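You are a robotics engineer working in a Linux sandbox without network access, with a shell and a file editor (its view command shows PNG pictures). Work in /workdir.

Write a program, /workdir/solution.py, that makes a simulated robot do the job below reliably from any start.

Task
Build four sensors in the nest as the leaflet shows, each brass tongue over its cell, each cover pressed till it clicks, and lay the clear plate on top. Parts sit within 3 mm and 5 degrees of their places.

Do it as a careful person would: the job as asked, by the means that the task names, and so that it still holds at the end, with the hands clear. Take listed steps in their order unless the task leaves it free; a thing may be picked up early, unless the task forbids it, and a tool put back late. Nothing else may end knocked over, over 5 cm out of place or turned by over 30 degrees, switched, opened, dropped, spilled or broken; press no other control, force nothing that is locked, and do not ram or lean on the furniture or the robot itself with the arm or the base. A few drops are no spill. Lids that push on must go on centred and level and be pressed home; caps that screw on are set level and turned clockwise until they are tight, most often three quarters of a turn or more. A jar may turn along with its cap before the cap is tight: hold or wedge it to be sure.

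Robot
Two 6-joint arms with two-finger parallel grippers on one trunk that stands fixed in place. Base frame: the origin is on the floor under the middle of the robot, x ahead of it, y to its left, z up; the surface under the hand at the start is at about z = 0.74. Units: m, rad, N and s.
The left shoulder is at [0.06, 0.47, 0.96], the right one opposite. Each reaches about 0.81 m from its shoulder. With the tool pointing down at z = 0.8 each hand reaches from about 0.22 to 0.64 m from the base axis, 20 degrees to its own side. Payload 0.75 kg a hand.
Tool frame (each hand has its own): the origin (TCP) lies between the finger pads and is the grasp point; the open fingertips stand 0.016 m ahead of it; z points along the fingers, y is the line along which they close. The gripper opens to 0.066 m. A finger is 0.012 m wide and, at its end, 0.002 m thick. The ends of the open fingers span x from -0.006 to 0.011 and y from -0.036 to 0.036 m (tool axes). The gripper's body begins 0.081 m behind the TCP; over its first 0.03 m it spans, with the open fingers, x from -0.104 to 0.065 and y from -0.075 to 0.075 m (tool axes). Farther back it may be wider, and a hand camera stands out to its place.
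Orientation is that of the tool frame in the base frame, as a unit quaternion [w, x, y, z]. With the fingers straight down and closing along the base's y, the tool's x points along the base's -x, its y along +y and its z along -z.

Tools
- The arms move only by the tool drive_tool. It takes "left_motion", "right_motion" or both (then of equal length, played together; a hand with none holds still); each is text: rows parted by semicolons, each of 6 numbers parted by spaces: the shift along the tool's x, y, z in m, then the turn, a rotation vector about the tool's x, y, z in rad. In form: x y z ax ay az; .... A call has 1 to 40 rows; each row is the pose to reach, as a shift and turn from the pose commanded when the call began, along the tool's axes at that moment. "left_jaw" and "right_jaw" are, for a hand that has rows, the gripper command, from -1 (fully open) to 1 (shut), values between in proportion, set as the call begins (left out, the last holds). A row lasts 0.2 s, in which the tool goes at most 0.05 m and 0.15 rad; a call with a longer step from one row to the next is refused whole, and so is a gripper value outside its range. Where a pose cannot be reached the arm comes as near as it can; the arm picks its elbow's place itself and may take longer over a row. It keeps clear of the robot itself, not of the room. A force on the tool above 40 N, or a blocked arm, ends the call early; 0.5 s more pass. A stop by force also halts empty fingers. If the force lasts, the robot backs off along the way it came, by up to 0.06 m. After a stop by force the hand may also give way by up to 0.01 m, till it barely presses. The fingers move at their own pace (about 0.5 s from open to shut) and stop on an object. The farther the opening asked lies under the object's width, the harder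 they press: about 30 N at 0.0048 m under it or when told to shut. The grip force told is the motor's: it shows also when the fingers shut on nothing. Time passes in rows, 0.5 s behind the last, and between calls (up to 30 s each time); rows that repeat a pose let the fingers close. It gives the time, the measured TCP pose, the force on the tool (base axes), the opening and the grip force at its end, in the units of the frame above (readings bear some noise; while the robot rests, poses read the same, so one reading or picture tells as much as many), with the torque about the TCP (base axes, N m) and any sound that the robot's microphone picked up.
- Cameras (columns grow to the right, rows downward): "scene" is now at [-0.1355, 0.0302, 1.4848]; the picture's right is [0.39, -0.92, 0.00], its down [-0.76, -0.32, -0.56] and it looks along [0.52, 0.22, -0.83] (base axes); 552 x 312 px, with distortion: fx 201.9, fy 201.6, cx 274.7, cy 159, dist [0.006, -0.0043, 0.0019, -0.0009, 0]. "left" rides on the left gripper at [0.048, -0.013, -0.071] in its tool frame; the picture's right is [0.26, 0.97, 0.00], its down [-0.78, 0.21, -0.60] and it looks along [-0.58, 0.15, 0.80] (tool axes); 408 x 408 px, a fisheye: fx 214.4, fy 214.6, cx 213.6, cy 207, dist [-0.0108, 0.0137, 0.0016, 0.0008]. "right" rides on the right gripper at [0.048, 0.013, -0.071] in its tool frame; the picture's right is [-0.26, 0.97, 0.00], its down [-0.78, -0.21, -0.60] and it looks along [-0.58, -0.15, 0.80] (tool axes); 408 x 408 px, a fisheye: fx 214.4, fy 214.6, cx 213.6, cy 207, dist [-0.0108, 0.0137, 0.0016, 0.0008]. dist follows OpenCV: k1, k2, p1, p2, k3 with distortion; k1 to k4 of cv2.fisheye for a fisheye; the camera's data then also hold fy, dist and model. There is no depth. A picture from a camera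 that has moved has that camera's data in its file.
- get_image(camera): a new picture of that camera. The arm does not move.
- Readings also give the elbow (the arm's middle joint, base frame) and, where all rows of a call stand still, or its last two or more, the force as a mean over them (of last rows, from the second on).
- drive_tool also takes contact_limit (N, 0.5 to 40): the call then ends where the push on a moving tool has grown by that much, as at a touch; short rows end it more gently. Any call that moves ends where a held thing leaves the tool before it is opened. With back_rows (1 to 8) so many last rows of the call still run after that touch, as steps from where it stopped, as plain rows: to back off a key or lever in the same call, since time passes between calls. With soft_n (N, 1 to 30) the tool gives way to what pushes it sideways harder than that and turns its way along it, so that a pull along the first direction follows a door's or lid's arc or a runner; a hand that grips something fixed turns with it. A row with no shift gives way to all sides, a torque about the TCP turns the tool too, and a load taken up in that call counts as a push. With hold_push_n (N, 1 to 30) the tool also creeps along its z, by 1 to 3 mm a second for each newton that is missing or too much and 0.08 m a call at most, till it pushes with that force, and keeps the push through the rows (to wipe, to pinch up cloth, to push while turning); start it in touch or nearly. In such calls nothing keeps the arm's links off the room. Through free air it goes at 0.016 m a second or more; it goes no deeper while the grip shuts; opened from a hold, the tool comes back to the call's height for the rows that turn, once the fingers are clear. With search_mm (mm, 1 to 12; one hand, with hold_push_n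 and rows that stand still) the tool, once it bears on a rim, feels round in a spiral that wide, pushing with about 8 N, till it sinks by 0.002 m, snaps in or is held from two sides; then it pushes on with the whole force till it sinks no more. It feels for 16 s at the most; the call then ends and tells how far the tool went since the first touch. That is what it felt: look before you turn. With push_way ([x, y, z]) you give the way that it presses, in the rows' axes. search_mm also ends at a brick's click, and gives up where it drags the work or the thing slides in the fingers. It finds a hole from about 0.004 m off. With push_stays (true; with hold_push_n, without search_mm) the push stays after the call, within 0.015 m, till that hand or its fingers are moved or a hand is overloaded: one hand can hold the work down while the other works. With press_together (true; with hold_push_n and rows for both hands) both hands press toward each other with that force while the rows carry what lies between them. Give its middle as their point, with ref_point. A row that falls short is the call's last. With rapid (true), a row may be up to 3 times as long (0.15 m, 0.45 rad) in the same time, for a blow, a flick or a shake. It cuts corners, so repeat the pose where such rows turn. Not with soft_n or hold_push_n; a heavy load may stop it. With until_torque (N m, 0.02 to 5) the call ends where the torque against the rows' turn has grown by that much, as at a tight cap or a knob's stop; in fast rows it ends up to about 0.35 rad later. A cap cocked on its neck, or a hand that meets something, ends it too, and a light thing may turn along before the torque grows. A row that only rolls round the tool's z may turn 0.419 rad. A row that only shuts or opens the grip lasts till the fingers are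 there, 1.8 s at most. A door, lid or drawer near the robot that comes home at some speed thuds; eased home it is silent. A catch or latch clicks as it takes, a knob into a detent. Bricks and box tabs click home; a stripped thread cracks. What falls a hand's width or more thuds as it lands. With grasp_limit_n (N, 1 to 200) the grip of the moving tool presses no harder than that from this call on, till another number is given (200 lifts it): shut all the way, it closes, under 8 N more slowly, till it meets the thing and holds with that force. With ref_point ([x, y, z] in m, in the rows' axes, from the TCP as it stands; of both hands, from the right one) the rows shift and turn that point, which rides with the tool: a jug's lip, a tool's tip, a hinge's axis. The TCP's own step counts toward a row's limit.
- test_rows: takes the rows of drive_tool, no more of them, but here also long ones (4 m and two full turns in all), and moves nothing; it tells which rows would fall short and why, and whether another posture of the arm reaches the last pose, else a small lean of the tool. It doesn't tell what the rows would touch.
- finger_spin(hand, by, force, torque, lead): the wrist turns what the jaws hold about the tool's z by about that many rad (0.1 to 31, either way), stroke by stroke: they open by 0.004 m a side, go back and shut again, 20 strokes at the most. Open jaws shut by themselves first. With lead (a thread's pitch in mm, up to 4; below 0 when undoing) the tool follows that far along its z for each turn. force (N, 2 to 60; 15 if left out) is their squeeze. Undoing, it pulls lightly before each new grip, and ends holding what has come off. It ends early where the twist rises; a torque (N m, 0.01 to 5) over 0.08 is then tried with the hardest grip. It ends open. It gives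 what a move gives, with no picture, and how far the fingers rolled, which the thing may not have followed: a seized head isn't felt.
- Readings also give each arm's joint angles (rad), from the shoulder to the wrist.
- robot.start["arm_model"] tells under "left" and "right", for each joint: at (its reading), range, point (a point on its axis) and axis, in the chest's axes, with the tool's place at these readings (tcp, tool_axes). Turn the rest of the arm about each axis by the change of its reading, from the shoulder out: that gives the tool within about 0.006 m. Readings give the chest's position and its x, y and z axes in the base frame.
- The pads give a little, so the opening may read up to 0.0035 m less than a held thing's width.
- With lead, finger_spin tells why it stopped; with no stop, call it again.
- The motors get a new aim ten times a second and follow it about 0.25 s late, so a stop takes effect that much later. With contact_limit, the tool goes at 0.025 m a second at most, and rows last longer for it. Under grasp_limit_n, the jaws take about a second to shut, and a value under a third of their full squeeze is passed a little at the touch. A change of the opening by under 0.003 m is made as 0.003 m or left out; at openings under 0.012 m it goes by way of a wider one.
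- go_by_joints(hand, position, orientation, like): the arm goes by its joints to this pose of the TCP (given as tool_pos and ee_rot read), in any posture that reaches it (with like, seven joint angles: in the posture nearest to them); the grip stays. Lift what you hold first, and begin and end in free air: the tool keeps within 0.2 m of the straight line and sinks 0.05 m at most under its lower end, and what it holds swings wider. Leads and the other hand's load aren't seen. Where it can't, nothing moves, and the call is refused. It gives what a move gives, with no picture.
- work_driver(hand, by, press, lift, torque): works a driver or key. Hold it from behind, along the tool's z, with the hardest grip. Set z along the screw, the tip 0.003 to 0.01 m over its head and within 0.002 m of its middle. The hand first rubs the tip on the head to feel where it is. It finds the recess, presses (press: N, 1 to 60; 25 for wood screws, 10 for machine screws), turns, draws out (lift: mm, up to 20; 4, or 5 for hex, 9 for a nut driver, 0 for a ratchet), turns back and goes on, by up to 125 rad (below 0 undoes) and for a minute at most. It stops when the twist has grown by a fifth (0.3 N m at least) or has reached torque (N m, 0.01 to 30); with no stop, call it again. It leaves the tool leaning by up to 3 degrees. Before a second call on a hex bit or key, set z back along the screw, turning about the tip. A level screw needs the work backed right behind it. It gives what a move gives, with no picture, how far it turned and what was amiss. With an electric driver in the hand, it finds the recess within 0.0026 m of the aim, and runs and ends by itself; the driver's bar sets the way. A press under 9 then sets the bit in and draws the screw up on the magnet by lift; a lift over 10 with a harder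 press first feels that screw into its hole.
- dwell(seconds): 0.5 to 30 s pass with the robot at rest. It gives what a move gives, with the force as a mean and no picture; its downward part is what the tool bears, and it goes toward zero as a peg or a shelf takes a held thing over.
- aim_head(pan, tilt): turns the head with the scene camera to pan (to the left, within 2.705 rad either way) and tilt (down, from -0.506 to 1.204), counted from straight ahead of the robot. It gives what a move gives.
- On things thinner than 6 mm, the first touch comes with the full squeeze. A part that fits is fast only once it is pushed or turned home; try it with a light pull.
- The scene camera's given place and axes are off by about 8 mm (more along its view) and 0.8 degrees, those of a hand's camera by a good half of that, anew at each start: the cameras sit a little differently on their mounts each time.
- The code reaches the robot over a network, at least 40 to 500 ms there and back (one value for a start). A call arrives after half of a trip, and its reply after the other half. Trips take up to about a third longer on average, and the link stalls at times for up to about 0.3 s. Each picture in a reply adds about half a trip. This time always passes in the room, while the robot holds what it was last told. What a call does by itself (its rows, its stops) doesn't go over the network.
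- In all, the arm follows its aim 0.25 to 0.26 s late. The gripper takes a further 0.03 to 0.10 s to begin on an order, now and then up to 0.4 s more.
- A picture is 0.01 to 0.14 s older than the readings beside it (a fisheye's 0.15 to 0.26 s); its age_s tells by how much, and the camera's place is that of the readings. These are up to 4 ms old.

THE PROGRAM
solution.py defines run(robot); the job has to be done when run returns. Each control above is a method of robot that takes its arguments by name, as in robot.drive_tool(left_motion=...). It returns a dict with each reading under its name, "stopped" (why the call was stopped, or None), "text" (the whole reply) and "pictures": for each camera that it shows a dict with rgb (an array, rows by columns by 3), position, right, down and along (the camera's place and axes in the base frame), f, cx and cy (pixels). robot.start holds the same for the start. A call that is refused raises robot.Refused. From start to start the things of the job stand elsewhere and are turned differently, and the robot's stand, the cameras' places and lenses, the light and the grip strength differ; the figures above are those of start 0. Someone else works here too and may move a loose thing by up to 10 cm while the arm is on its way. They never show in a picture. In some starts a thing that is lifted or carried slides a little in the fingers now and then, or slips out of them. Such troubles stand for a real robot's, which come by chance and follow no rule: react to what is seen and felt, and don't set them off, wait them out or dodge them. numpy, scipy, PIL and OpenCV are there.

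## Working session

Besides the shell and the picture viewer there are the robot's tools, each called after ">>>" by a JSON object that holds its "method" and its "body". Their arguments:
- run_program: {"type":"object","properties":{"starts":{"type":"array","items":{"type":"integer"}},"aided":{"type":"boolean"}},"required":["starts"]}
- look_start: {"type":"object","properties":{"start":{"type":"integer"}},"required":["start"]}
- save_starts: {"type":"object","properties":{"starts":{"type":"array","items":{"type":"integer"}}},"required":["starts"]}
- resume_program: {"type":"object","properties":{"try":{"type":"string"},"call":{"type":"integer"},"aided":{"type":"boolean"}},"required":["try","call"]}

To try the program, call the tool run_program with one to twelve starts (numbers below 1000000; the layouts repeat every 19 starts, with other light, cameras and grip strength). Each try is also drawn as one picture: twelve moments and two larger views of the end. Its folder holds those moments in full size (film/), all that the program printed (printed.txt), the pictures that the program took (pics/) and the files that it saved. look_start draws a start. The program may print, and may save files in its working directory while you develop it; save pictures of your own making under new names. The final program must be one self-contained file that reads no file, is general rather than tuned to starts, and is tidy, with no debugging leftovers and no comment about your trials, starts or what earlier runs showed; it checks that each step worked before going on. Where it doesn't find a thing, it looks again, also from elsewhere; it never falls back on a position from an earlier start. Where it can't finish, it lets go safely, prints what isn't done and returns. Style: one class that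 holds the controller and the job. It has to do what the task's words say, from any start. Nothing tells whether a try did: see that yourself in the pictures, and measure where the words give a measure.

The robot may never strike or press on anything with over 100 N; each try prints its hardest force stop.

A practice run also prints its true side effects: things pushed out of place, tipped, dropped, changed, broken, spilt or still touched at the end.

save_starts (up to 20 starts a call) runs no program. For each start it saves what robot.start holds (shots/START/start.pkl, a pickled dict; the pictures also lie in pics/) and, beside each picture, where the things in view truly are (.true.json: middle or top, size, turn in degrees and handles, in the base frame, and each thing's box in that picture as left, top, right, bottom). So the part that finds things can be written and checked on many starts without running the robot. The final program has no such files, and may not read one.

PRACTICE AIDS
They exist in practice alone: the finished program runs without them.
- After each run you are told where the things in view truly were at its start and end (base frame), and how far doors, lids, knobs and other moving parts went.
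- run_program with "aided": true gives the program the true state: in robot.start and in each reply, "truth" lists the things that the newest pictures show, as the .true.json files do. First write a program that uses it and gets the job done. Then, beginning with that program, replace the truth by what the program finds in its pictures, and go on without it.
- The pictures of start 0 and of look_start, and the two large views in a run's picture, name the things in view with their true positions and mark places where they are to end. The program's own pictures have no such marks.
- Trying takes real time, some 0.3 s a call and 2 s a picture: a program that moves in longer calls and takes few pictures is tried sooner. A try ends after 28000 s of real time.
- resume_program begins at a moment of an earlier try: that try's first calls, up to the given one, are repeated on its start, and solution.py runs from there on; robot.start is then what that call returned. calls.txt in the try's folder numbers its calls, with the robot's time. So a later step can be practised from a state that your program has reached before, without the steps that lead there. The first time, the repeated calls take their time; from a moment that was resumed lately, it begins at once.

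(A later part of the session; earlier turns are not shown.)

```bash
cd /workdir; cat src/f_ctl.py
```

```text
# ---------------------------------------------------------------- the controller and the job

# The leaflet's steps, each as a kind of part and the pockets that get one.
STEPS = (("shell", (0, 1, 2, 3)), ("cell", (0,)), ("module", (0,)), ("cover", (0,)),
         ("cell", (1, 2, 3)), ("module", (1, 2, 3)), ("cover", (1, 2, 3)), ("plate", (0,)))
RELAY_COST = 4.0
PADS = TIP + np.array([[0, -0.02, 0], [0, 0.02, 0]])
PRESSES = (8, 14, 18, 21, 24, 27, 30, 33, 36)
MOST_SETBACKS, MOST_SURVEYS, MOST_MOVES, MOST_LANDINGS, MOST_PULLS, MOST_SHOVES = 40, 6, 12, 12, 6, 8
MOST_LAG, LEEWAY, FOOTING, HANDY = 6 * MM, 37 * MM, 40 * MM, 2.0
NEST_SURE, LEANING = 0.3, 0.15
NUDGES = np.array([[0, 0, 7], [4, 0, 4], [-4, 0, 4], [0, 4, 4], [0, -4, 4]]) * MM
TURNABOUT = np.array([0.002, 0.001, 0.001, 0.004, 0.004, 0.004])


class Mishap(Exception):
    """A step went wrong in a way that can be made good."""


class CannotFinish(Exception):
    """The job can't be carried on."""


class SensorBuilder:
    """Drives both arms, keeps track of the things on the bench and does the job."""

    def __init__(self, robot):
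        self.robot, self.reading = robot, robot.start
        self.arms = [self.new_arm("left", -1), self.new_arm("right", 1)]
        self.nest, self.mat_height, self.far_edge = None, MAT_HEIGHT, 0.68
        self.loose, self.sensors = [], [{} for _ in POCKETS]
        self.missing, self.attempts, self.surveys, self.pulls, self.shoves = [], [], 0, 0, 0
        self.nest_lost = self.snapped = False
        self.mat = self.taken = self.nest_home = None
        self.posts = np.zeros(MAP.shape[:2], bool)

    def new_arm(self, name, side):
        arm = Record(name=name, side=side, shoulder=np.array([0.06, -0.47 * side, 0.96]), offset=np.zeros(6),
                     command=None, goal=None, way=np.zeros(6), adrift=False, held=None, parked=True)
        picture = self.reading["pictures"][name]
        axes = Rotation.from_matrix(np.c_[picture["right"], picture["down"], picture["along"]]).as_matrix()
        arm.mount = inverse(self.read_pose(arm)) @ pose(picture["position"], axes)
        return arm

    # ------------------------------------------------------------ moving

    def read_pose(self, arm):
        w, x, y, z = self.reading[arm.name + "_ee_rot"]
        return pose(self.reading[arm.name + "_tool_pos"], Rotation.from_quat([x, y, z, w]).as_matrix())

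    def gap(self, arm):
        return self.reading[arm.name + "_finger_gap"]

    def joints(self, arm):
        return joints_for(arm, self.read_pose(arm)) + arm.offset

    def tool(self, arm):
        return tool_pose(arm, self.joints(arm))

    def anchor(self, arm, T):
        """Goes to a pose given outright, so that the pose from which rows count is known."""
        x, y, z, w = Rotation.from_matrix(T[:3, :3]).as_quat()
        self.reading = self.robot.go_by_joints(
            hand=arm.name, position=T[:3, 3].tolist(), orientation=[float(w), float(x), float(y), float(z)],
            like=np.insert(joints_for(arm, T), 2, 0).tolist())
        arm.command, arm.goal, arm.adrift = T, self.joints(arm), False

    def regain(self, arm):
        """Backs off upward after a stop and anchors the arm anew."""
        self.lift(arm, 0.06, 0.01)
        try:
            self.anchor(arm, arm.command)
        except self.robot.Refused:
            self.lift(arm, 0.06, 0.01)
            self.anchor(arm, PARKED[arm.name])

    def send(self, arm, aims, gap=None):
        """Plays joint aims as rows."""
        rows, last = [], arm.command
        for aim in aims:
            start = joints_for(arm, last)
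            step = change(last, tool_pose(arm, aim))
            count = int(max(norm(step[:3]) / 0.04, np.abs(aim - start).sum() / 0.2, norm(step[3:]) / 0.125)) + 1
            rows += [tool_pose(arm, start + (aim - start) * (k + 1) / count) for k in range(count)]
            last = rows[-1]
        for first in range(0, len(rows), 40):
            batch = rows[first:first + 40]
            motion = "; ".join(" ".join(f"{value:.6f}" for value in change(arm.command, T)) for T in batch)
            order = {arm.name + "_motion": motion}
            if gap is not None:
                order[arm.name + "_jaw"] = float(np.clip(1 - 2 * gap / WIDEST, -1, 1))
            self.reading = self.robot.drive_tool(**order)
            arm.command = batch[-1]
            self.snapped |= "snap" in (self.reading.get("heard") or "")
            if trouble := self.reading["stopped"] or next((key for key in self.reading if "out of reach" in key), None):
                arm.command, arm.goal, arm.adrift = self.read_pose(arm), self.joints(arm), True
                raise Mishap(trouble.split(";")[0])

    def follow(self, arm, path, gap=None):
        """Follows joint angles, leading each joint by as much as its load and friction hold it back."""
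        aims = []
        for q in path:
            arm.way, arm.goal = np.clip(arm.way + (q - arm.goal) / TURNABOUT, -1, 1), q
            sag, friction = droop(arm, q)
            aims.append(within_reach(q - arm.offset - sag + friction * arm.way))
        self.send(arm, aims + aims[-1:], gap)

    def glide(self, arm, T, step=8 * MM, gap=None):
        """Moves the tool in a straight line to a pose."""
        start = tool_pose(arm, arm.goal)
        way = change(start, T)
        count = int(max(norm(way[:3]) / step, norm(way[3:]) / 0.08)) + 1
        self.follow(arm, [joints_for(arm, changed(start, way * (k + 1) / count)) for k in range(count)], gap)

    def lift(self, arm, height, step=4 * MM, gap=None):
        self.glide(arm, drawn_in(arm, raised(tool_pose(arm, arm.goal), height)), step, gap)

    def set_gap(self, arm, gap):
        self.send(arm, [joints_for(arm, arm.command)] * 4, gap)

    @staticmethod
    def way_down(arm, drop, points, shifts, axes, step):
        """Poses that lower the tool while the wrist alone, which sticks least, shifts these points of it sideways."""
        rows = np.vstack([axes.T[:2] @ jacobian(arm, arm.goal, point)[:3, 3:] for point in points])
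        wrist = np.linalg.solve(rows.T @ rows + np.eye(3) * 1e-4, rows.T @ shifts[:, :2].ravel())
        start = tool_pose(arm, arm.goal + np.r_[0, 0, 0, wrist])
        drop += (apply(start, points) - apply(tool_pose(arm, arm.goal), points)).mean(0) @ axes[:, 2]
        return [pose(-axes[:, 2] * depth) @ start for depth in np.linspace(0, drop, int(abs(drop) / step) + 2)[1:]]

    def home_in(self, arm, T, points, gains=(1.0, 0.7, 0.5, 0.5, 0.5, 0.5)):
        """Comes down onto a pose in ever shorter steps, which average out the tremor; false if it is held up."""
        axes = approach_axes(T)
        for k, gain in enumerate(gains):
            miss = (apply(self.tool(arm), points) - apply(T, points)) @ axes
            above = miss[:, 2].mean()
            if k >= 2 and abs(above) < 1.2 * MM and norm(miss[:, :2]).max() < 1.0 * MM:
                break
            lag = apply(self.tool(arm), points) - apply(tool_pose(arm, arm.goal), points)
            if lag.mean(0) @ axes[:, 2] > MOST_LAG:
                return False
            drop = min(0.55 * above + 1 * MM, above) * (abs(above) > 1.2 * MM)
            path = self.way_down(arm, drop, points, -gain * miss, axes, 1.5 * MM)
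            self.follow(arm, [joints_for(arm, S) for S in path])
        return True

    def land(self, arm, T, points):
        """Comes down the last bit, slanting inward, since an arm that bears on something slides outward."""
        miss = apply(self.tool(arm), points) - apply(T, points)
        path = self.way_down(arm, min(miss[:, 2].mean() + 1 * MM, 10 * MM), points, -0.3 * miss, np.eye(3), 0.7 * MM)
        inward = unit((arm.shoulder - T[:3, 3]) * (1, 1, 0))
        slants = [0.28 * max(4 * MM - S[2, 3] + path[-1][2, 3], 0) for S in path]
        self.follow(arm, [joints_for(arm, pose(inward * slant) @ S) for slant, S in zip(slants, path)])

    def aloft(self, arm, T):
        """The pose, raised over all that stands on the bench and kept off the leaflet behind it."""
        points = OPEN_GRIPPER.at if arm.held is None else np.vstack(
            [OPEN_GRIPPER.at, apply(arm.held.grip, SHAPES[arm.held.kind].at)])
        points = apply(T, points)
        rise = max(self.mat_height + NEST_HEIGHT + PIN_HEIGHT + 0.018 - points[:, 2].min(), 0)
        back = max((points[:, 0] - 0.4 * (points[:, 2] + rise - self.mat_height)).max() - self.far_edge, 0)
        return drawn_in(arm, pose((-back, 0, rise)) @ T)

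    def travel(self, arm, T, gap=None):
        """Goes up, across and down to a pose, with the other arm out of the way."""
        for other in self.arms:
            if other is not arm and not other.parked:
                self.park(other)
        arm.parked = False
        here, there = tool_pose(arm, arm.goal), self.aloft(arm, T)
        start, end = joints_for(arm, self.aloft(arm, here)), joints_for(arm, there)
        if norm(tool_pose(arm, start)[:3, 3] - here[:3, 3]) > 4 * MM:
            self.glide(arm, tool_pose(arm, start), step=0.02)
        count = int(np.abs(end - start).max() / 0.1) + 1
        across = [tool_pose(arm, start + (end - start) * (k + 1) / count) for k in range(count)]
        self.follow(arm, [joints_for(arm, self.aloft(arm, S)) for S in across], gap)
        if norm(self.tool(arm)[:3, 3] - there[:3, 3]) > 9 * MM:
            self.anchor(arm, arm.command)
        if norm(there[:3, 3] - T[:3, 3]) > 1 * MM:
            self.glide(arm, T, step=0.015)

    def park(self, arm):
        arm.parked = True
        self.travel(arm, PARKED[arm.name])
        arm.parked = True

    # ------------------------------------------------------------ looking

    def look(self, arm):
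        view = make_view(self.robot.get_image(camera=arm.name)["pictures"][arm.name])
        view.arm, view.q, view.gap = arm, self.joints(arm) - arm.offset, self.gap(arm)
        return self.placed(view)

    @staticmethod
    def placed(view):
        """Gives a view its camera's pose and its gripper's mask, by the arm's present calibration."""
        arm = view.arm
        view.T = arm.mount
        view.between = view.lit & ~silhouette(view, BODY_IN_VIEW.solids, 3)
        view.free = view.between & ~silhouette(view, finger_shape(view.gap).solids, 3)
        view.T, view.blurred = tool_pose(arm, view.q + arm.offset) @ arm.mount, {}
        return view

    def viewpoint(self, arm, point, distance, twist, lean=0.0):
        """A tool pose well above the bench from which the camera sees the point clear of the fingers."""
        outward = np.arctan2(*(point - arm.shoulder)[1::-1])
        for tilt in np.arange(lean, 1.0, 0.05):
            aimed = flat(*point, outward) @ about(1, -tilt) @ about(2, twist) @ about(1, 0.15) @ DOWN
            for away in np.arange(distance, 0.4, 0.01):
                T = aimed @ pose(-arm.mount[:3, 3] - away * CLEAR_SIGHT)
                if apply(T, OPEN_GRIPPER.at)[:, 2].min() > self.mat_height + 0.1:
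                    break
            if reachable(arm, T, 0.012):
                return T
        return None

    def look_at(self, arm, point, stations):
        """Pictures of a point from those stations (distance, twist, lean) that the arm can reach."""
        for station in stations:
            if (T := self.viewpoint(arm, point, *station)) is not None:
                self.travel(arm, self.aloft(arm, T), WIDEST if arm.held is None else None)
                yield self.look(arm)

    def nearest_arm(self, point):
        return min(self.arms, key=lambda arm: norm(point - arm.shoulder) + 0.03 * arm.parked)

    def survey(self, arm):
        """Pictures of this arm's half of the bench; each new survey is taken from other places."""
        views, aside = [], (0, 1, -1)[self.surveys % 3]
        for x, y, twist, lean in SURVEY:
            point = np.array([x - 0.02 * aside, -arm.side * (y + 0.05 * aside), self.mat_height])
            outward = np.arctan2(*(point - arm.shoulder)[1::-1])
            views += self.look_at(arm, point, [(0.225, arm.side * (twist + 0.4 * aside) - outward, lean)])
        return views

    # ------------------------------------------------------------ calibrating

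    def calibrate_mount(self, arm, views):
        """Finds where the camera sits on the gripper from the fingers' outlines."""
        plain = [Record(**{**vars(view), "T": arm.mount, "free": view.lit, "blurred": {}}) for view in views]
        fingers, cov = finger_shape(views[0].gap), spread(6 * MM, 6 * MM, 0.006, 0.006)
        shifts = grid((12 * MM, 1.5 * MM), (12 * MM, 1.5 * MM), (9 * MM, 3 * MM))
        found = best_of(fit(plain, fingers, T, cov, (5, 4, 3, 2, 2), np.eye(4))
                        for view in plain[:3] for T in search(view, fingers, [np.eye(4)], shifts, keep=2))
        arm.mount = arm.seen_mount = inverse(found.T) @ arm.mount
        arm.mount_cov = found.cov * len(views) + spread(0.1 * MM, 0.1 * MM, 0.001, 0.001)
        return found.score

    def spot_nest(self, view, cov):
        """Finds the nest anywhere in a view, starting from pairs of its red arrows."""
        height = self.mat_height + NEST_HEIGHT
        arrows, guesses = red_marks(view, height), []
        known = [apply(pocket, ARROW_MIDDLE) for pocket in POCKETS]
        for k, a in enumerate(arrows):
            for b in arrows[:k]:
                for c, d in ((0, 1), (1, 0), (0, 2), (2, 0), (0, 3), (1, 2)):
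                    if abs(norm(b - a) / norm(known[d] - known[c]) - 1) < 0.16:
                        yaw = np.arctan2(*(b - a)[1::-1]) - np.arctan2(*(known[d] - known[c])[1::-1])
                        guesses.append(flat(*(a + b) / 2, yaw) @ pose(-(known[c] + known[d]) / 2))
        guesses.sort(key=lambda T: -sum(min(norm(apply(T, known) - a)) < 0.02 for a in arrows))
        return best_of(fit([view], SHAPES["nest"], T, cov, (14, 10, 8, 6, 4, 3, 2, 2)) for T in guesses[:6])

    def calibrate_joints(self, sightings):
        """Finds the joints' offsets, the cameras' mounts and the nest's pose that best explain the sightings."""
        first = levelled(self.nest.T)

        def unpack(x):
            for k, arm in enumerate(self.arms):
                arm.offset = x[12 * k:12 * k + 6]
                arm.mount = inverse(changed(np.eye(4), x[12 * k + 6:12 * k + 12])) @ arm.seen_mount
            self.nest.T = first @ flat(*x[24:])

        def misfit(x):
            unpack(x)
            terms = [[(self.nest.T[2, 3] - NEST_HEIGHT - MAT_HEIGHT) / 0.01]]
            for k, arm in enumerate(self.arms):
                terms += [arm.offset / 0.04, whiten(arm.mount_cov) @ x[12 * k + 6:12 * k + 12]]
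            for view, seen, weight in sightings:
                camera = tool_pose(view.arm, view.q + view.arm.offset) @ view.arm.mount
                terms.append(weight @ change(camera @ seen, self.nest.T))
            return np.concatenate(terms)

        result = least_squares(misfit, np.zeros(28), loss="soft_l1", f_scale=2.0, x_scale=0.01)
        unpack(result.x)
        self.mat_height = self.nest.T[2, 3] - NEST_HEIGHT
        return np.sqrt(np.mean(result.fun[25:] ** 2))

    def sight_nest(self, views):
        """The views that show the nest well, each with the nest's pose in its camera's axes and a weight."""
        sightings = []
        for view in views:
            found = self.spot_nest(self.placed(view), spread(0.03, 0.02, 0.08, 0.15))
            if found.score > 0.33 and found.amount > 150:
                weight = whiten(4 * found.cov + spread(0.6 * MM, 0.6 * MM, 0.003, 0.003))
                self.nest = self.nest or Record(T=found.T)
                sightings.append((view, inverse(view.T) @ nearest_half_turn(found.T, self.nest.T), weight))
        return sightings

    def get_bearings(self):
        """Surveys the bench, finds the nest and calibrates both arms on it; gives the pictures taken."""
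        for arm in self.arms:
            self.anchor(arm, PARKED[arm.name])
        while self.surveys < 3:
            views, self.nest, fingers_seen = [], None, True
            for arm in self.arms:
                own = self.survey(arm)
                fingers_seen &= self.calibrate_mount(arm, own) > 0.35
                views += own
            self.surveys += 1
            sightings = self.sight_nest(views)
            if sightings and fingers_seen:
                middle = self.nest.T[:3, 3]
                near = [view for arm in self.arms[::-1] for view in self.look_at(arm, middle, CALIBRATION_VIEWS)]
                sightings += self.sight_nest(near)
                fewest = min(sum(view.arm is arm for view, _, _ in sightings) for arm in self.arms)
                if fewest >= 3 and self.calibrate_joints(sightings) < 1.8:
                    return [self.placed(view) for view in views + near]
        raise CannotFinish("the nest was not found")
```

```bash
cd /workdir; sed -n 1,380p src/g_job.py
```

```text
    # ------------------------------------------------------------ knowing where things are

    def assembly(self):
        """The nest with all that sits in it, in its own axes."""
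        pieces = [SHAPES["nest"]]
        for sensor in self.sensors:
            for kind in sensor:
                if kind in ("shell", "cover") or kind != "plate" and "cover" not in sensor:
                    T = sensor["shell"] if kind == "shell" else sensor["shell"] @ sensor[kind]
                    pieces.append(moved(SHAPES[kind], T))
        return joined(pieces)

    def seat(self, kind, pocket):
        """The pose that a part has when it is home."""
        if kind == "plate":
            return self.nest.T @ SEATS[kind].T
        return self.nest.T @ (POCKETS[pocket] if kind == "shell" else self.sensors[pocket]["shell"] @ SEATS[kind].T)

    def obstacles(self, but=None):
        return joined([moved(self.assembly(), self.nest.T)]
                      + [moved(SHAPES[part.kind], part.T) for part in self.loose if part is not but])

    def open_ground(self):
        """The map's cells on and round the mat that no known thing covers."""
        near = (map_distance(self.mat) < 0.1) & (np.abs(MAP[..., 0] - self.far_edge + 0.19) < 0.195)
        return near & (map_distance(map_outline(self.obstacles().solids)) > 4 * MM)

    def count(self, kind):
        """How many parts of a kind have no known place."""
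        known = sum(kind in sensor for sensor in self.sensors) + sum(part.kind == kind for part in self.loose)
        return KINDS[kind].count - known

    def ground(self, points):
        """The height of the table, the mat or a cell's post under these points."""
        cells = map_cell(points)
        return self.mat_height - MAT_THICKNESS * ~self.mat[cells] + KINDS["cell"].rest * self.posts[cells]

    def vacate(self, part):
        """Notes that the mat under a part will be bare, but for the posts, once the part is gone."""
        self.taken &= map_distance(map_outline(moved_solids(SHAPES[part.kind].solids, part.T))) > 12 * MM
        self.taken |= self.posts

    def note_loose(self, kind, T):
        """Notes a loose part; a cell is known to lie face up only while it rests on its post."""
        untouched, high = not self.attempts, T[2, 3] > self.mat_height + 4 * MM
        on_post = kind == "cell" and high and (untouched or self.posts[map_cell(T[:3, 3])])
        self.loose.append(Record(kind=kind, T=T, moves=0, misfit=False, studied=-2, overturned=False,
                                 face_up=kind != "cell" or on_post))
        if on_post and untouched:
            self.posts |= norm(MAP - T[:2, 3]) < POST_RADIUS

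    def on_nest(self, part):
        """Whether a loose part lies on the nest or leans against it."""
        return (np.abs(apply(inverse(self.nest.T), apply(part.T, ENDS[part.kind]))[:, :2]) < NEST_HALF).all(1).any()

    def forget(self, part):
        self.loose = [other for other in self.loose if other is not part]

    def fits_on_ground(self, views, kind):
        """Fits of a part of this kind wherever the colours of the open ground hint at one."""
        traits, fits = KINDS[kind], []
        from_edge = map_distance(self.mat) + map_distance(~self.mat)
        for place in blobs(views, kind, self.mat_height, self.open_ground()):
            fits.append(identify(views, kind, place, self.mat_height, LEVEL))
            may_lean = self.attempts or fits[-1].score < traits.sure or from_edge[map_cell(place)] < traits.blob[2] * MM
            if may_lean and len(fits) < 20:
                fits.append(identify(views, kind, place, self.mat_height, TILTS))
                fits[-1].score -= 0.03
        return fits

    def fits_on_nest(self, views, kind, point, radius):
        """Fits of a part of this kind that may have fallen on or against the nest near a point."""
        traits, ground = KINDS[kind], self.nest.T[2, 3] + 8 * MM - KINDS[kind].rest
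        near = map_distance(map_outline(moved(self.assembly(), self.nest.T).solids)) < 0.02
        places = ring(point[:2] + grid(*[(radius, 1.8 * traits.reach)] * 2), ground + traits.blob[0] * MM)
        places = sorted(places[near[map_cell(places)]], key=lambda place: norm(place - point))
        return [identify(views, kind, place, ground, tilts)
                for tilts, most in ((LEVEL, None), (TILTS, 12)) for place in places[:most]]

    def is_new(self, kind, T):
        """Whether a part at this pose is none of the known ones and has room beside the nest and all in it."""
        seated = [self.seat(kind, pocket) for pocket, sensor in enumerate(self.sensors) if kind in sensor]
        seated += [self.seat("shell", pocket) for pocket in range(len(POCKETS)) if kind == "cover"]
        assembly = moved(self.assembly(), self.nest.T)
        return (all(norm(T[:3, 3] - seat[:3, 3]) > 5 * MM for seat in seated)
                and not (self.posts[map_cell(T[:3, 3])] and T[2, 3] < self.mat_height + 4 * MM and kind == "cell")
                and all(norm(T[:3, 3] - part.T[:3, 3]) > 0.018 for part in self.loose if part.kind == kind)
                and any(distance_between(SHAPES[kind], pose(nudge) @ T, assembly) > -1 * MM for nudge in NUDGES))

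    def adopt(self, kind, fits):
        """Takes the best new fits for the missing parts of a kind; gives the best of those that leave doubt."""
        for found in sorted(fits, key=lambda result: -result.score):
            if self.count(kind) and found.score > 0.5 * KINDS[kind].least and self.is_new(kind, found.T):
                if found.score < KINDS[kind].least:
                    return found
                self.note_loose(kind, found.T)
        return None

    def take_stock(self, views):
        """Maps the mat, finds the parts on it and notes the places that need a closer look."""
        shares = colour_map(views, self.mat_height)
        if self.mat is None:
            self.mat = mat_outline(shares)
            self.far_edge = MAP[self.mat][:, 0].max() + 0.015
        self.taken = opened(shares[..., MAT] < 0.5, 2) > 0
        for kind in KINDS:
            if self.count(kind) and (doubtful := self.adopt(kind, self.fits_on_ground(views, kind))):
                self.missing.append((kind, doubtful.T[:3, 3]))

    def tries_at(self, point):
        return [attempt for attempt in self.attempts if norm((attempt.place - point)[:2]) < 0.012]

    def seek(self, kind, point):
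        """Studies from all round a part that may lie near a point."""
        if self.count(kind):
            point, known = np.r_[point[:2], self.mat_height], len(self.loose)
            views = list(self.look_at(self.nearest_arm(point), point, ALL_ROUND))
            self.adopt(kind, self.fits_on_ground(views, kind) + self.fits_on_nest(views, kind, point, 0.05))
            for part in self.loose[known:]:
                if norm(part.T[:3, 3] - point) < 0.06:
                    part.studied = len(self.attempts)

    def seek_missing(self):
        while self.missing:
            kind, point = self.missing.pop()
            if len(self.tries_at(point)) % 5 == 4 and self.surveys < MOST_SURVEYS - 2:
                self.attempts.append(Record(arm=None, place=point))
                self.seek_everywhere()
            self.seek(kind, point)

    def seek_everywhere(self):
        """Surveys the whole bench anew, and then the nest."""
        if self.surveys >= MOST_SURVEYS:
            raise CannotFinish("a part can't be found or can't be brought to its place")
        views = [view for arm in self.arms for view in self.survey(arm)]
        self.surveys += 1
        self.missing += [(part.kind, part.T[:3, 3]) for part in self.loose if self.on_nest(part) and not part.misfit]
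        self.loose = [part for part in self.loose if part.misfit]
        self.take_stock(views)
        if lacking := [kind for kind in KINDS if self.count(kind)]:
            middle = self.nest.T[:3, 3]
            views += self.look_at(self.nearest_arm(middle), middle, ALL_ROUND)
            for kind in lacking:
                self.adopt(kind, self.fits_on_nest(views, kind, middle, 0.14))

    def seek_nest(self):
        """Finds the nest again after it was moved."""
        shape, point = self.assembly(), self.nest.T[:3, 3]
        turns = [levelled(self.nest.T) @ about(2, yaw * DEG) for yaw in range(-40, 41, 4)]
        shifts, cov = grid((0.12, 6 * MM), (0.12, 6 * MM), (0, 1)), spread(0.01, 3 * MM, 0.01, 0.05)
        for view in self.look_at(self.nearest_arm(point), point, ALL_ROUND):
            others = self.held_solids(view)
            found = best_of(fit([view], shape, T, cov, (10, 8, 6, 4, 3, 2, 2), others=others)
                            for T in search(view, shape, turns, shifts, 3.0, 8, others))
            if found.score > NEST_SURE:
                self.nest.T, self.nest_lost = found.T, False
                return
        raise CannotFinish("the nest was not found again")

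    def relocate(self, views, part, radius):
        """Fits a loose part near where it was last seen, as it lay and level; only a studied part may fit poorly."""
        shape, others = SHAPES[part.kind], self.obstacles(but=part).solids
        shifts = grid((radius, 2 * MM), (radius, 2 * MM), (2 * MM, 2 * MM))
        turns = [about(2, turn) for turn in ((0,) if part.kind == "cell" else (-0.06, 0, 0.06))]
        slope, studied = slope_of(part.T), part.studied >= len(self.attempts) - 1
        guesses, fits = [(part.T, 0.04 if studied else 0.12, 0)], []
        if slope <= LEANING:
            for z in [part.T[2, 3]] + [self.mat_height, self.mat_height - MAT_THICKNESS] * bool(slope > 0.09):
                guesses.append((flat(*part.T[:2, 3], z, yaw_of(part.T)), 0.008, 0.12 if part.kind == "cell" else 0.04))
        for guess, tilt, bonus in guesses:
            cov = spread(radius, 3 * MM, tilt, 0.1)
            for T in search(views[-1], shape, [guess @ turn for turn in turns], shifts, others=others):
                fits.append(fit(views, shape, T, cov, (5, 4, 3, 2, 2), guess, others, 0.5 * MM))
                fits[-1].merit = judged(fits[-1], views, part.kind, 0.6).score + bonus
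        found = max(fits, key=lambda result: result.merit)
        if found.score < KINDS[part.kind].sure * (0.6 if studied else 1.05):
            self.lose(part, part.T[:3, 3], f"a {part.kind} is not where it was")
        part.T = found.T

    def lose(self, part, point, why):
        """Gives up a part's place and has it sought near a point."""
        self.forget(part)
        self.missing.append((part.kind, point))
        raise Mishap(why)

    def track_nest(self, view, radius):
        """Measures the nest's pose anew, as this arm in this posture finds it."""
        shape, others = self.assembly(), self.held_solids(view)
        cov = spread(radius, radius / 2, radius * 2, radius * 3)
        starts = search(view, shape, [self.nest.T], grid(*[(radius, radius / 4)] * 2, (0, 1)), 2.0, 2, others)
        found = best_of(fit([view], shape, T, cov, (7, 5, 3, 2, 2), self.nest.T, others) for T in starts)
        if found.score < NEST_SURE * 0.8:
            self.nest_lost = True
            raise Mishap("the nest is not where it was")
        self.nest.T = found.T

    def track_shell(self, view, pocket, doubt):
        """Measures how a shell sits within the play of its pocket."""
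        sensor, around = self.sensors[pocket], self.obstacles().solids
        T = self.nest.T @ sensor["shell"]
        others = around + self.held_solids(view)
        found = fit([view], SHAPES["shell"], T, spread(doubt, 0.2 * MM, 0.002, doubt * 20), (3, 2, 2), others=others)
        if found.score > 0.25:
            within = inverse(self.nest.T) @ found.T
            sensor["shell"] = flat(*within[:2, 3], 0, yaw_of(within))

    @staticmethod
    def held_solids(view):
        held = view.arm.held
        if held is None or held.kind == "plate":
            return []
        return moved_solids(SHAPES[held.kind].solids, view.T @ inverse(view.arm.mount) @ held.grip)

    def holds(self, arm):
        """Whether the fingers stand as far apart as the held part should keep them."""
        return abs(self.gap(arm) - arm.held.width + 1.5 * MM) < (0.42 * arm.held.width if arm.held.rough else 3.5 * MM)

    def track_held(self, view):
        """Measures how the part sits in the fingers; it may have slid since the last look."""
        arm, part = view.arm, view.arm.held
        tool, shape = view.T @ inverse(arm.mount), SHAPES[part.kind]
        swivel = 0.1 if part.rough else 0.02 if part.kind == "plate" else 0.008
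        roll, pitch, swing = dict(module=(0.08, 0.05, 0.3), cell=(0.03, 0.015, 0)).get(part.kind, (0.02, 0.05, 0.3))
        cov = slide_spread(part.grip, (1.5 * MM, 0.3 * MM, 1.5 * MM, max(roll, swivel), pitch, swivel))
        between = Record(**{**vars(view), "free": view.between, "blurred": {}})
        fingers = moved_solids(finger_shape(round(view.gap + 1.3 * MM, 3)).solids, tool)
        found = fit([between], shape, tool @ part.grip, cov, (5, 4, 3, 2, 2), others=fingers)
        pitched = [tool @ pose(TIP) @ about(1, angle) @ pose(-TIP) @ part.grip for angle in grid((swing, 0.06))[:, 0]]
        slides = grid((9 * MM, 1.5 * MM), (0, 1), (6 * MM, 2 * MM)) @ tool[:3, :3].T
        slid = best_of(fit([between], shape, T, cov, (4, 3, 2, 2), others=fingers)
                       for T in search(between, shape, pitched, slides, 1.0, others=fingers))
        found = slid if slid.score > found.score + 0.05 else found
        if found.score < 0.18 or not self.holds(arm):
            raise Mishap(f"the {part.kind} does not sit well in the fingers")
        part.grip = inverse(tool) @ found.T

    # ------------------------------------------------------------ planning

    def has_room(self, T, gap, obstacles, graze=0.0):
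        """Whether the open gripper keeps clear of the bench, the leaflet and the obstacles."""
        points, body = apply(T, finger_shape(round(gap, 3)).at), apply(T, GRIPPER_BODY.at)
        if (points[:, 2] - self.ground(points)).min() < -3 * MM or (body[:, 2] - self.ground(body)).min() < 10 * MM:
            return False
        farthest = (body[:, 0] - 0.4 * (body[:, 2] - self.mat_height)).max()
        return farthest < self.far_edge + 2 * graze and keeps_clear(T, gap, obstacles, graze)

    def options(self, kind, T, rough):
        """All grips of a part at this pose that an arm can reach, the easiest first."""
        grips = [grip for grip in GRIPS[kind] if rough or not grip.rough]
        tools = T @ np.array([grip.T for grip in grips])
        found = [Record(arm=arm, grip=grip, T=tool, cost=cost) for arm in self.arms
                 for grip, tool, cost in zip(grips, tools, strain(arm, tools)) if cost < np.inf]
        return sorted(found, key=lambda option: option.cost + option.grip.cost)

    def roomy(self, options, kind, T, but, opening):
        """Those of these grips on a part that leave the gripper room."""
        obstacles, graze = joined([self.obstacles(but), moved(SHAPES[kind], T)]), 2.2 * MM * (opening == OPEN_TIGHT)
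        return (option for option in options if self.has_room(option.T, option.grip.width + opening, obstacles, graze))

    def wariness(self, part, arm, T):
        """The cost of taking a part in a way that has been tried on it at this place before."""
        return sum(0.3 + 0.9 * (attempt.arm is arm and norm(change(attempt.T, T)[3:]) < 0.15)
                   for attempt in self.tries_at(part.T[:3, 3]))

    def plan_direct(self, part, pocket, endings, opening):
        """The easiest way to take a part with a grip that also serves at its seat."""
        plans = []
        for end in endings:
            sources = np.array(look_alikes(part.kind, part.T))
            for source, cost in zip(sources, strain(end.arm, sources @ end.grip.T) + end.cost + end.grip.cost):
                if cost < np.inf:
                    T = source @ end.grip.T
                    plans.append(Record(part=part, pocket=pocket, arm=end.arm, grip=end.grip, source=source, T=T,
                                        relay=None, opening=opening, cost=cost + self.wariness(part, end.arm, T)))
        return list(islice(self.roomy(sorted(plans, key=lambda plan: plan.cost), part.kind, part.T, part, opening), 1))

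    def elbow_room(self, but=None):
        """Each map cell's distance from the nearest thing on the mat or behind it."""
        things = self.taken & (map_distance(~self.mat) > 6 * MM) | map_outline(self.obstacles(but).solids)
        return map_distance(things | (MAP[..., 0] > self.far_edge))

    def free_places(self, kind):
        """The poses in which a part could be laid on the mat, and how far each keeps from other things and the edge."""
        room, inside, outline = self.elbow_room(), map_distance(~self.mat), SHAPES[kind].at
        spots = MAP[::5, ::5][np.minimum(room, inside)[::5, ::5] > 0.016]
        poses = np.array([flat(x, y, self.mat_height, yaw * DEG) for x, y in spots for yaw in range(0, 360, 20)])
        poses, outline = poses.reshape(-1, 4, 4), outline[::max(1, len(outline) // 80)]
        margin = np.min([field[map_cell(points @ poses[:, :3, :3].transpose(0, 2, 1) + poses[:, None, :3, 3])].min(1)
                         for field, points in ((room, outline), (inside, outline.clip(-FOOTING, FOOTING)))], 0)
        return poses[margin > 7 * MM], margin[margin > 7 * MM]

    def plan_relay(self, part, pocket, endings, opening):
        """A way to lay a part down on the mat where a grip that serves at its seat can take it."""
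        starts = assorted(list(self.roomy(self.options(part.kind, part.T, True), part.kind, part.T, part, opening)), 24)
        poses, margin = self.free_places(part.kind)
        if not (starts and len(poses)):
            return []
        lay = np.array([strain(start.arm, poses @ start.grip.held) + start.cost + start.grip.cost
                        + self.wariness(part, start.arm, start.T) for start in starts])
        turns = look_alikes(part.kind, np.eye(4))[::3 if part.kind == "cell" else 1]
        takes = [(end, turn) for end in assorted(endings, 48 // len(turns)) for turn in turns]
        take = np.array([strain(end.arm, poses @ turn @ end.grip.T) + end.cost + end.grip.cost for end, turn in takes])
        total = lay.min(0) + take.min(0) + 0.02 / margin
        for k in np.argsort(total)[:60]:
            start, (end, turn), T = starts[lay[:, k].argmin()], takes[take[:, k].argmin()], poses[k]
            both = [Record(T=T @ start.grip.held, grip=start.grip), Record(T=T @ turn @ end.grip.T, grip=end.grip)]
            if total[k] < np.inf and len(list(self.roomy(both, part.kind, T, part, OPEN_WIDE + 6 * MM))) == 2:
                return [Record(part=part, pocket=pocket, arm=start.arm, grip=start.grip, source=part.T, T=start.T,
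                               relay=T, opening=opening, cost=total[k] + RELAY_COST + 2 * part.moves)]
        return []

    def plan(self, kind, pockets):
        """The easiest move that brings a loose part of this kind to one of these pockets, or toward it."""
        parts, endings = [part for part in self.loose if part.kind == kind], {}
        parts = [part for part in parts if self.on_nest(part)] or parts
        for pocket in pockets:
            T = raised(self.seat(kind, pocket), min(SEATS[kind].entry * 0.6, 3 * MM))
            on_seat = next((part for part in parts if norm(part.T[:3, 3] - T[:3, 3]) < 0.04), None)
            endings[pocket] = list(self.roomy(self.options(kind, T, False), kind, T, on_seat, OPEN_NARROW))
        tasks = [(part, pocket, endings[pocket]) for pocket in pockets for part in parts if endings[pocket]]
        for opening in (OPEN_WIDE, OPEN_NARROW, OPEN_TIGHT):
            plans = [plan for task in tasks for plan in self.plan_direct(*task, opening)]
            for task in tasks:
                if all(plan.cost > RELAY_COST + 3 and plan.relay is None for plan in plans):
                    plans += self.plan_relay(*task, opening)
            if plans:
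                return min(plans, key=lambda plan: plan.cost)
        return None

    def shoving_pose(self, part, push):
        """An arm and a pose from which its shut fingers can make this push, or None."""
        others, everything = self.obstacles(but=part), self.obstacles()
        for distance in np.arange(8, 21, 4) * MM:
            start = push.point + distance * push.out
            start[2] = max(self.ground(start), self.ground(start + push.way)) + 3 * MM
            way = push.way - (distance - 8 * MM) * push.out
            ways = sorted(((strain(arm, np.array([T, pose(way) @ T])).max() + cost, arm, T) for arm in self.arms
                           for T, cost in pressing_poses(arm, start)), key=lambda option: option[0])
            for cost, arm, T in ways[:12]:
                if (cost < 4 and start[0] < self.far_edge + 5 * MM
                        and self.has_room(pose(-3 * MM * push.out) @ T, 0.0, everything)
                        and self.has_room(pose(way) @ T, 0.0, others)):
                    return Record(part=part, arm=arm, T=T, way=way, after=push.after)
        return None

    def plan_shove(self, part):
        """The push that best brings a part which no grip can take to where one can, or None."""
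        self.vacate(part)
        room, rated = self.elbow_room(but=part), []
        for push in shoves(part.kind, part.T):
            outline = apply(push.after, SHAPES[part.kind].at)
            if room[map_cell(outline)].min() > 4 * MM:
                options = self.options(part.kind, push.after, True)[:40]
                grips = self.roomy(options, part.kind, push.after, part, OPEN_WIDE)
                before, after = (min(norm(T[:3, 3] - arm.shoulder) for arm in self.arms) for T in (part.T, push.after))
                gain = len(list(islice(grips, 8))) + 50 * (before - after)
                if gain > 0.5:
                    rated.append((8 * self.ground(outline).std() / MAT_THICKNESS - gain, push))
        rated.sort(key=lambda pair: pair[0])
        return next(filter(None, (self.shoving_pose(part, push) for _, push in rated)), None)

    # ------------------------------------------------------------ handling parts

    def close_on(self, arm, T, width):
        """Comes down on a grip and shuts the fingers; where a finger meets the ground, they close in first."""
        if norm(change(tool_pose(arm, arm.goal), T)[3:]) > 0.05:
            self.glide(arm, backed_off(T, 14 * MM))
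        self.home_in(arm, backed_off(T, 8 * MM), PADS, (1.0,))
        if not self.home_in(arm, T, PADS, (0.7, 0.5, 0.5, 0.5)):
            self.set_gap(arm, width + 2 * MM)
            if norm(self.tool(arm)[:3, 3] - T[:3, 3]) > 6 * MM:
                self.glide(arm, backed_off(T, 0.02))
                raise Mishap("the fingers were held up")
        self.set_gap(arm, 0.0)

    def pull_nest(self):
        """Draws the nest a little nearer, by one pin, if a pocket is hard to reach; tells whether it did."""
        now = hardship(self.arms, [self.nest.T], 2 * MM)[0]
        if now < HANDY or self.pulls >= MOST_PULLS:
            return False
```

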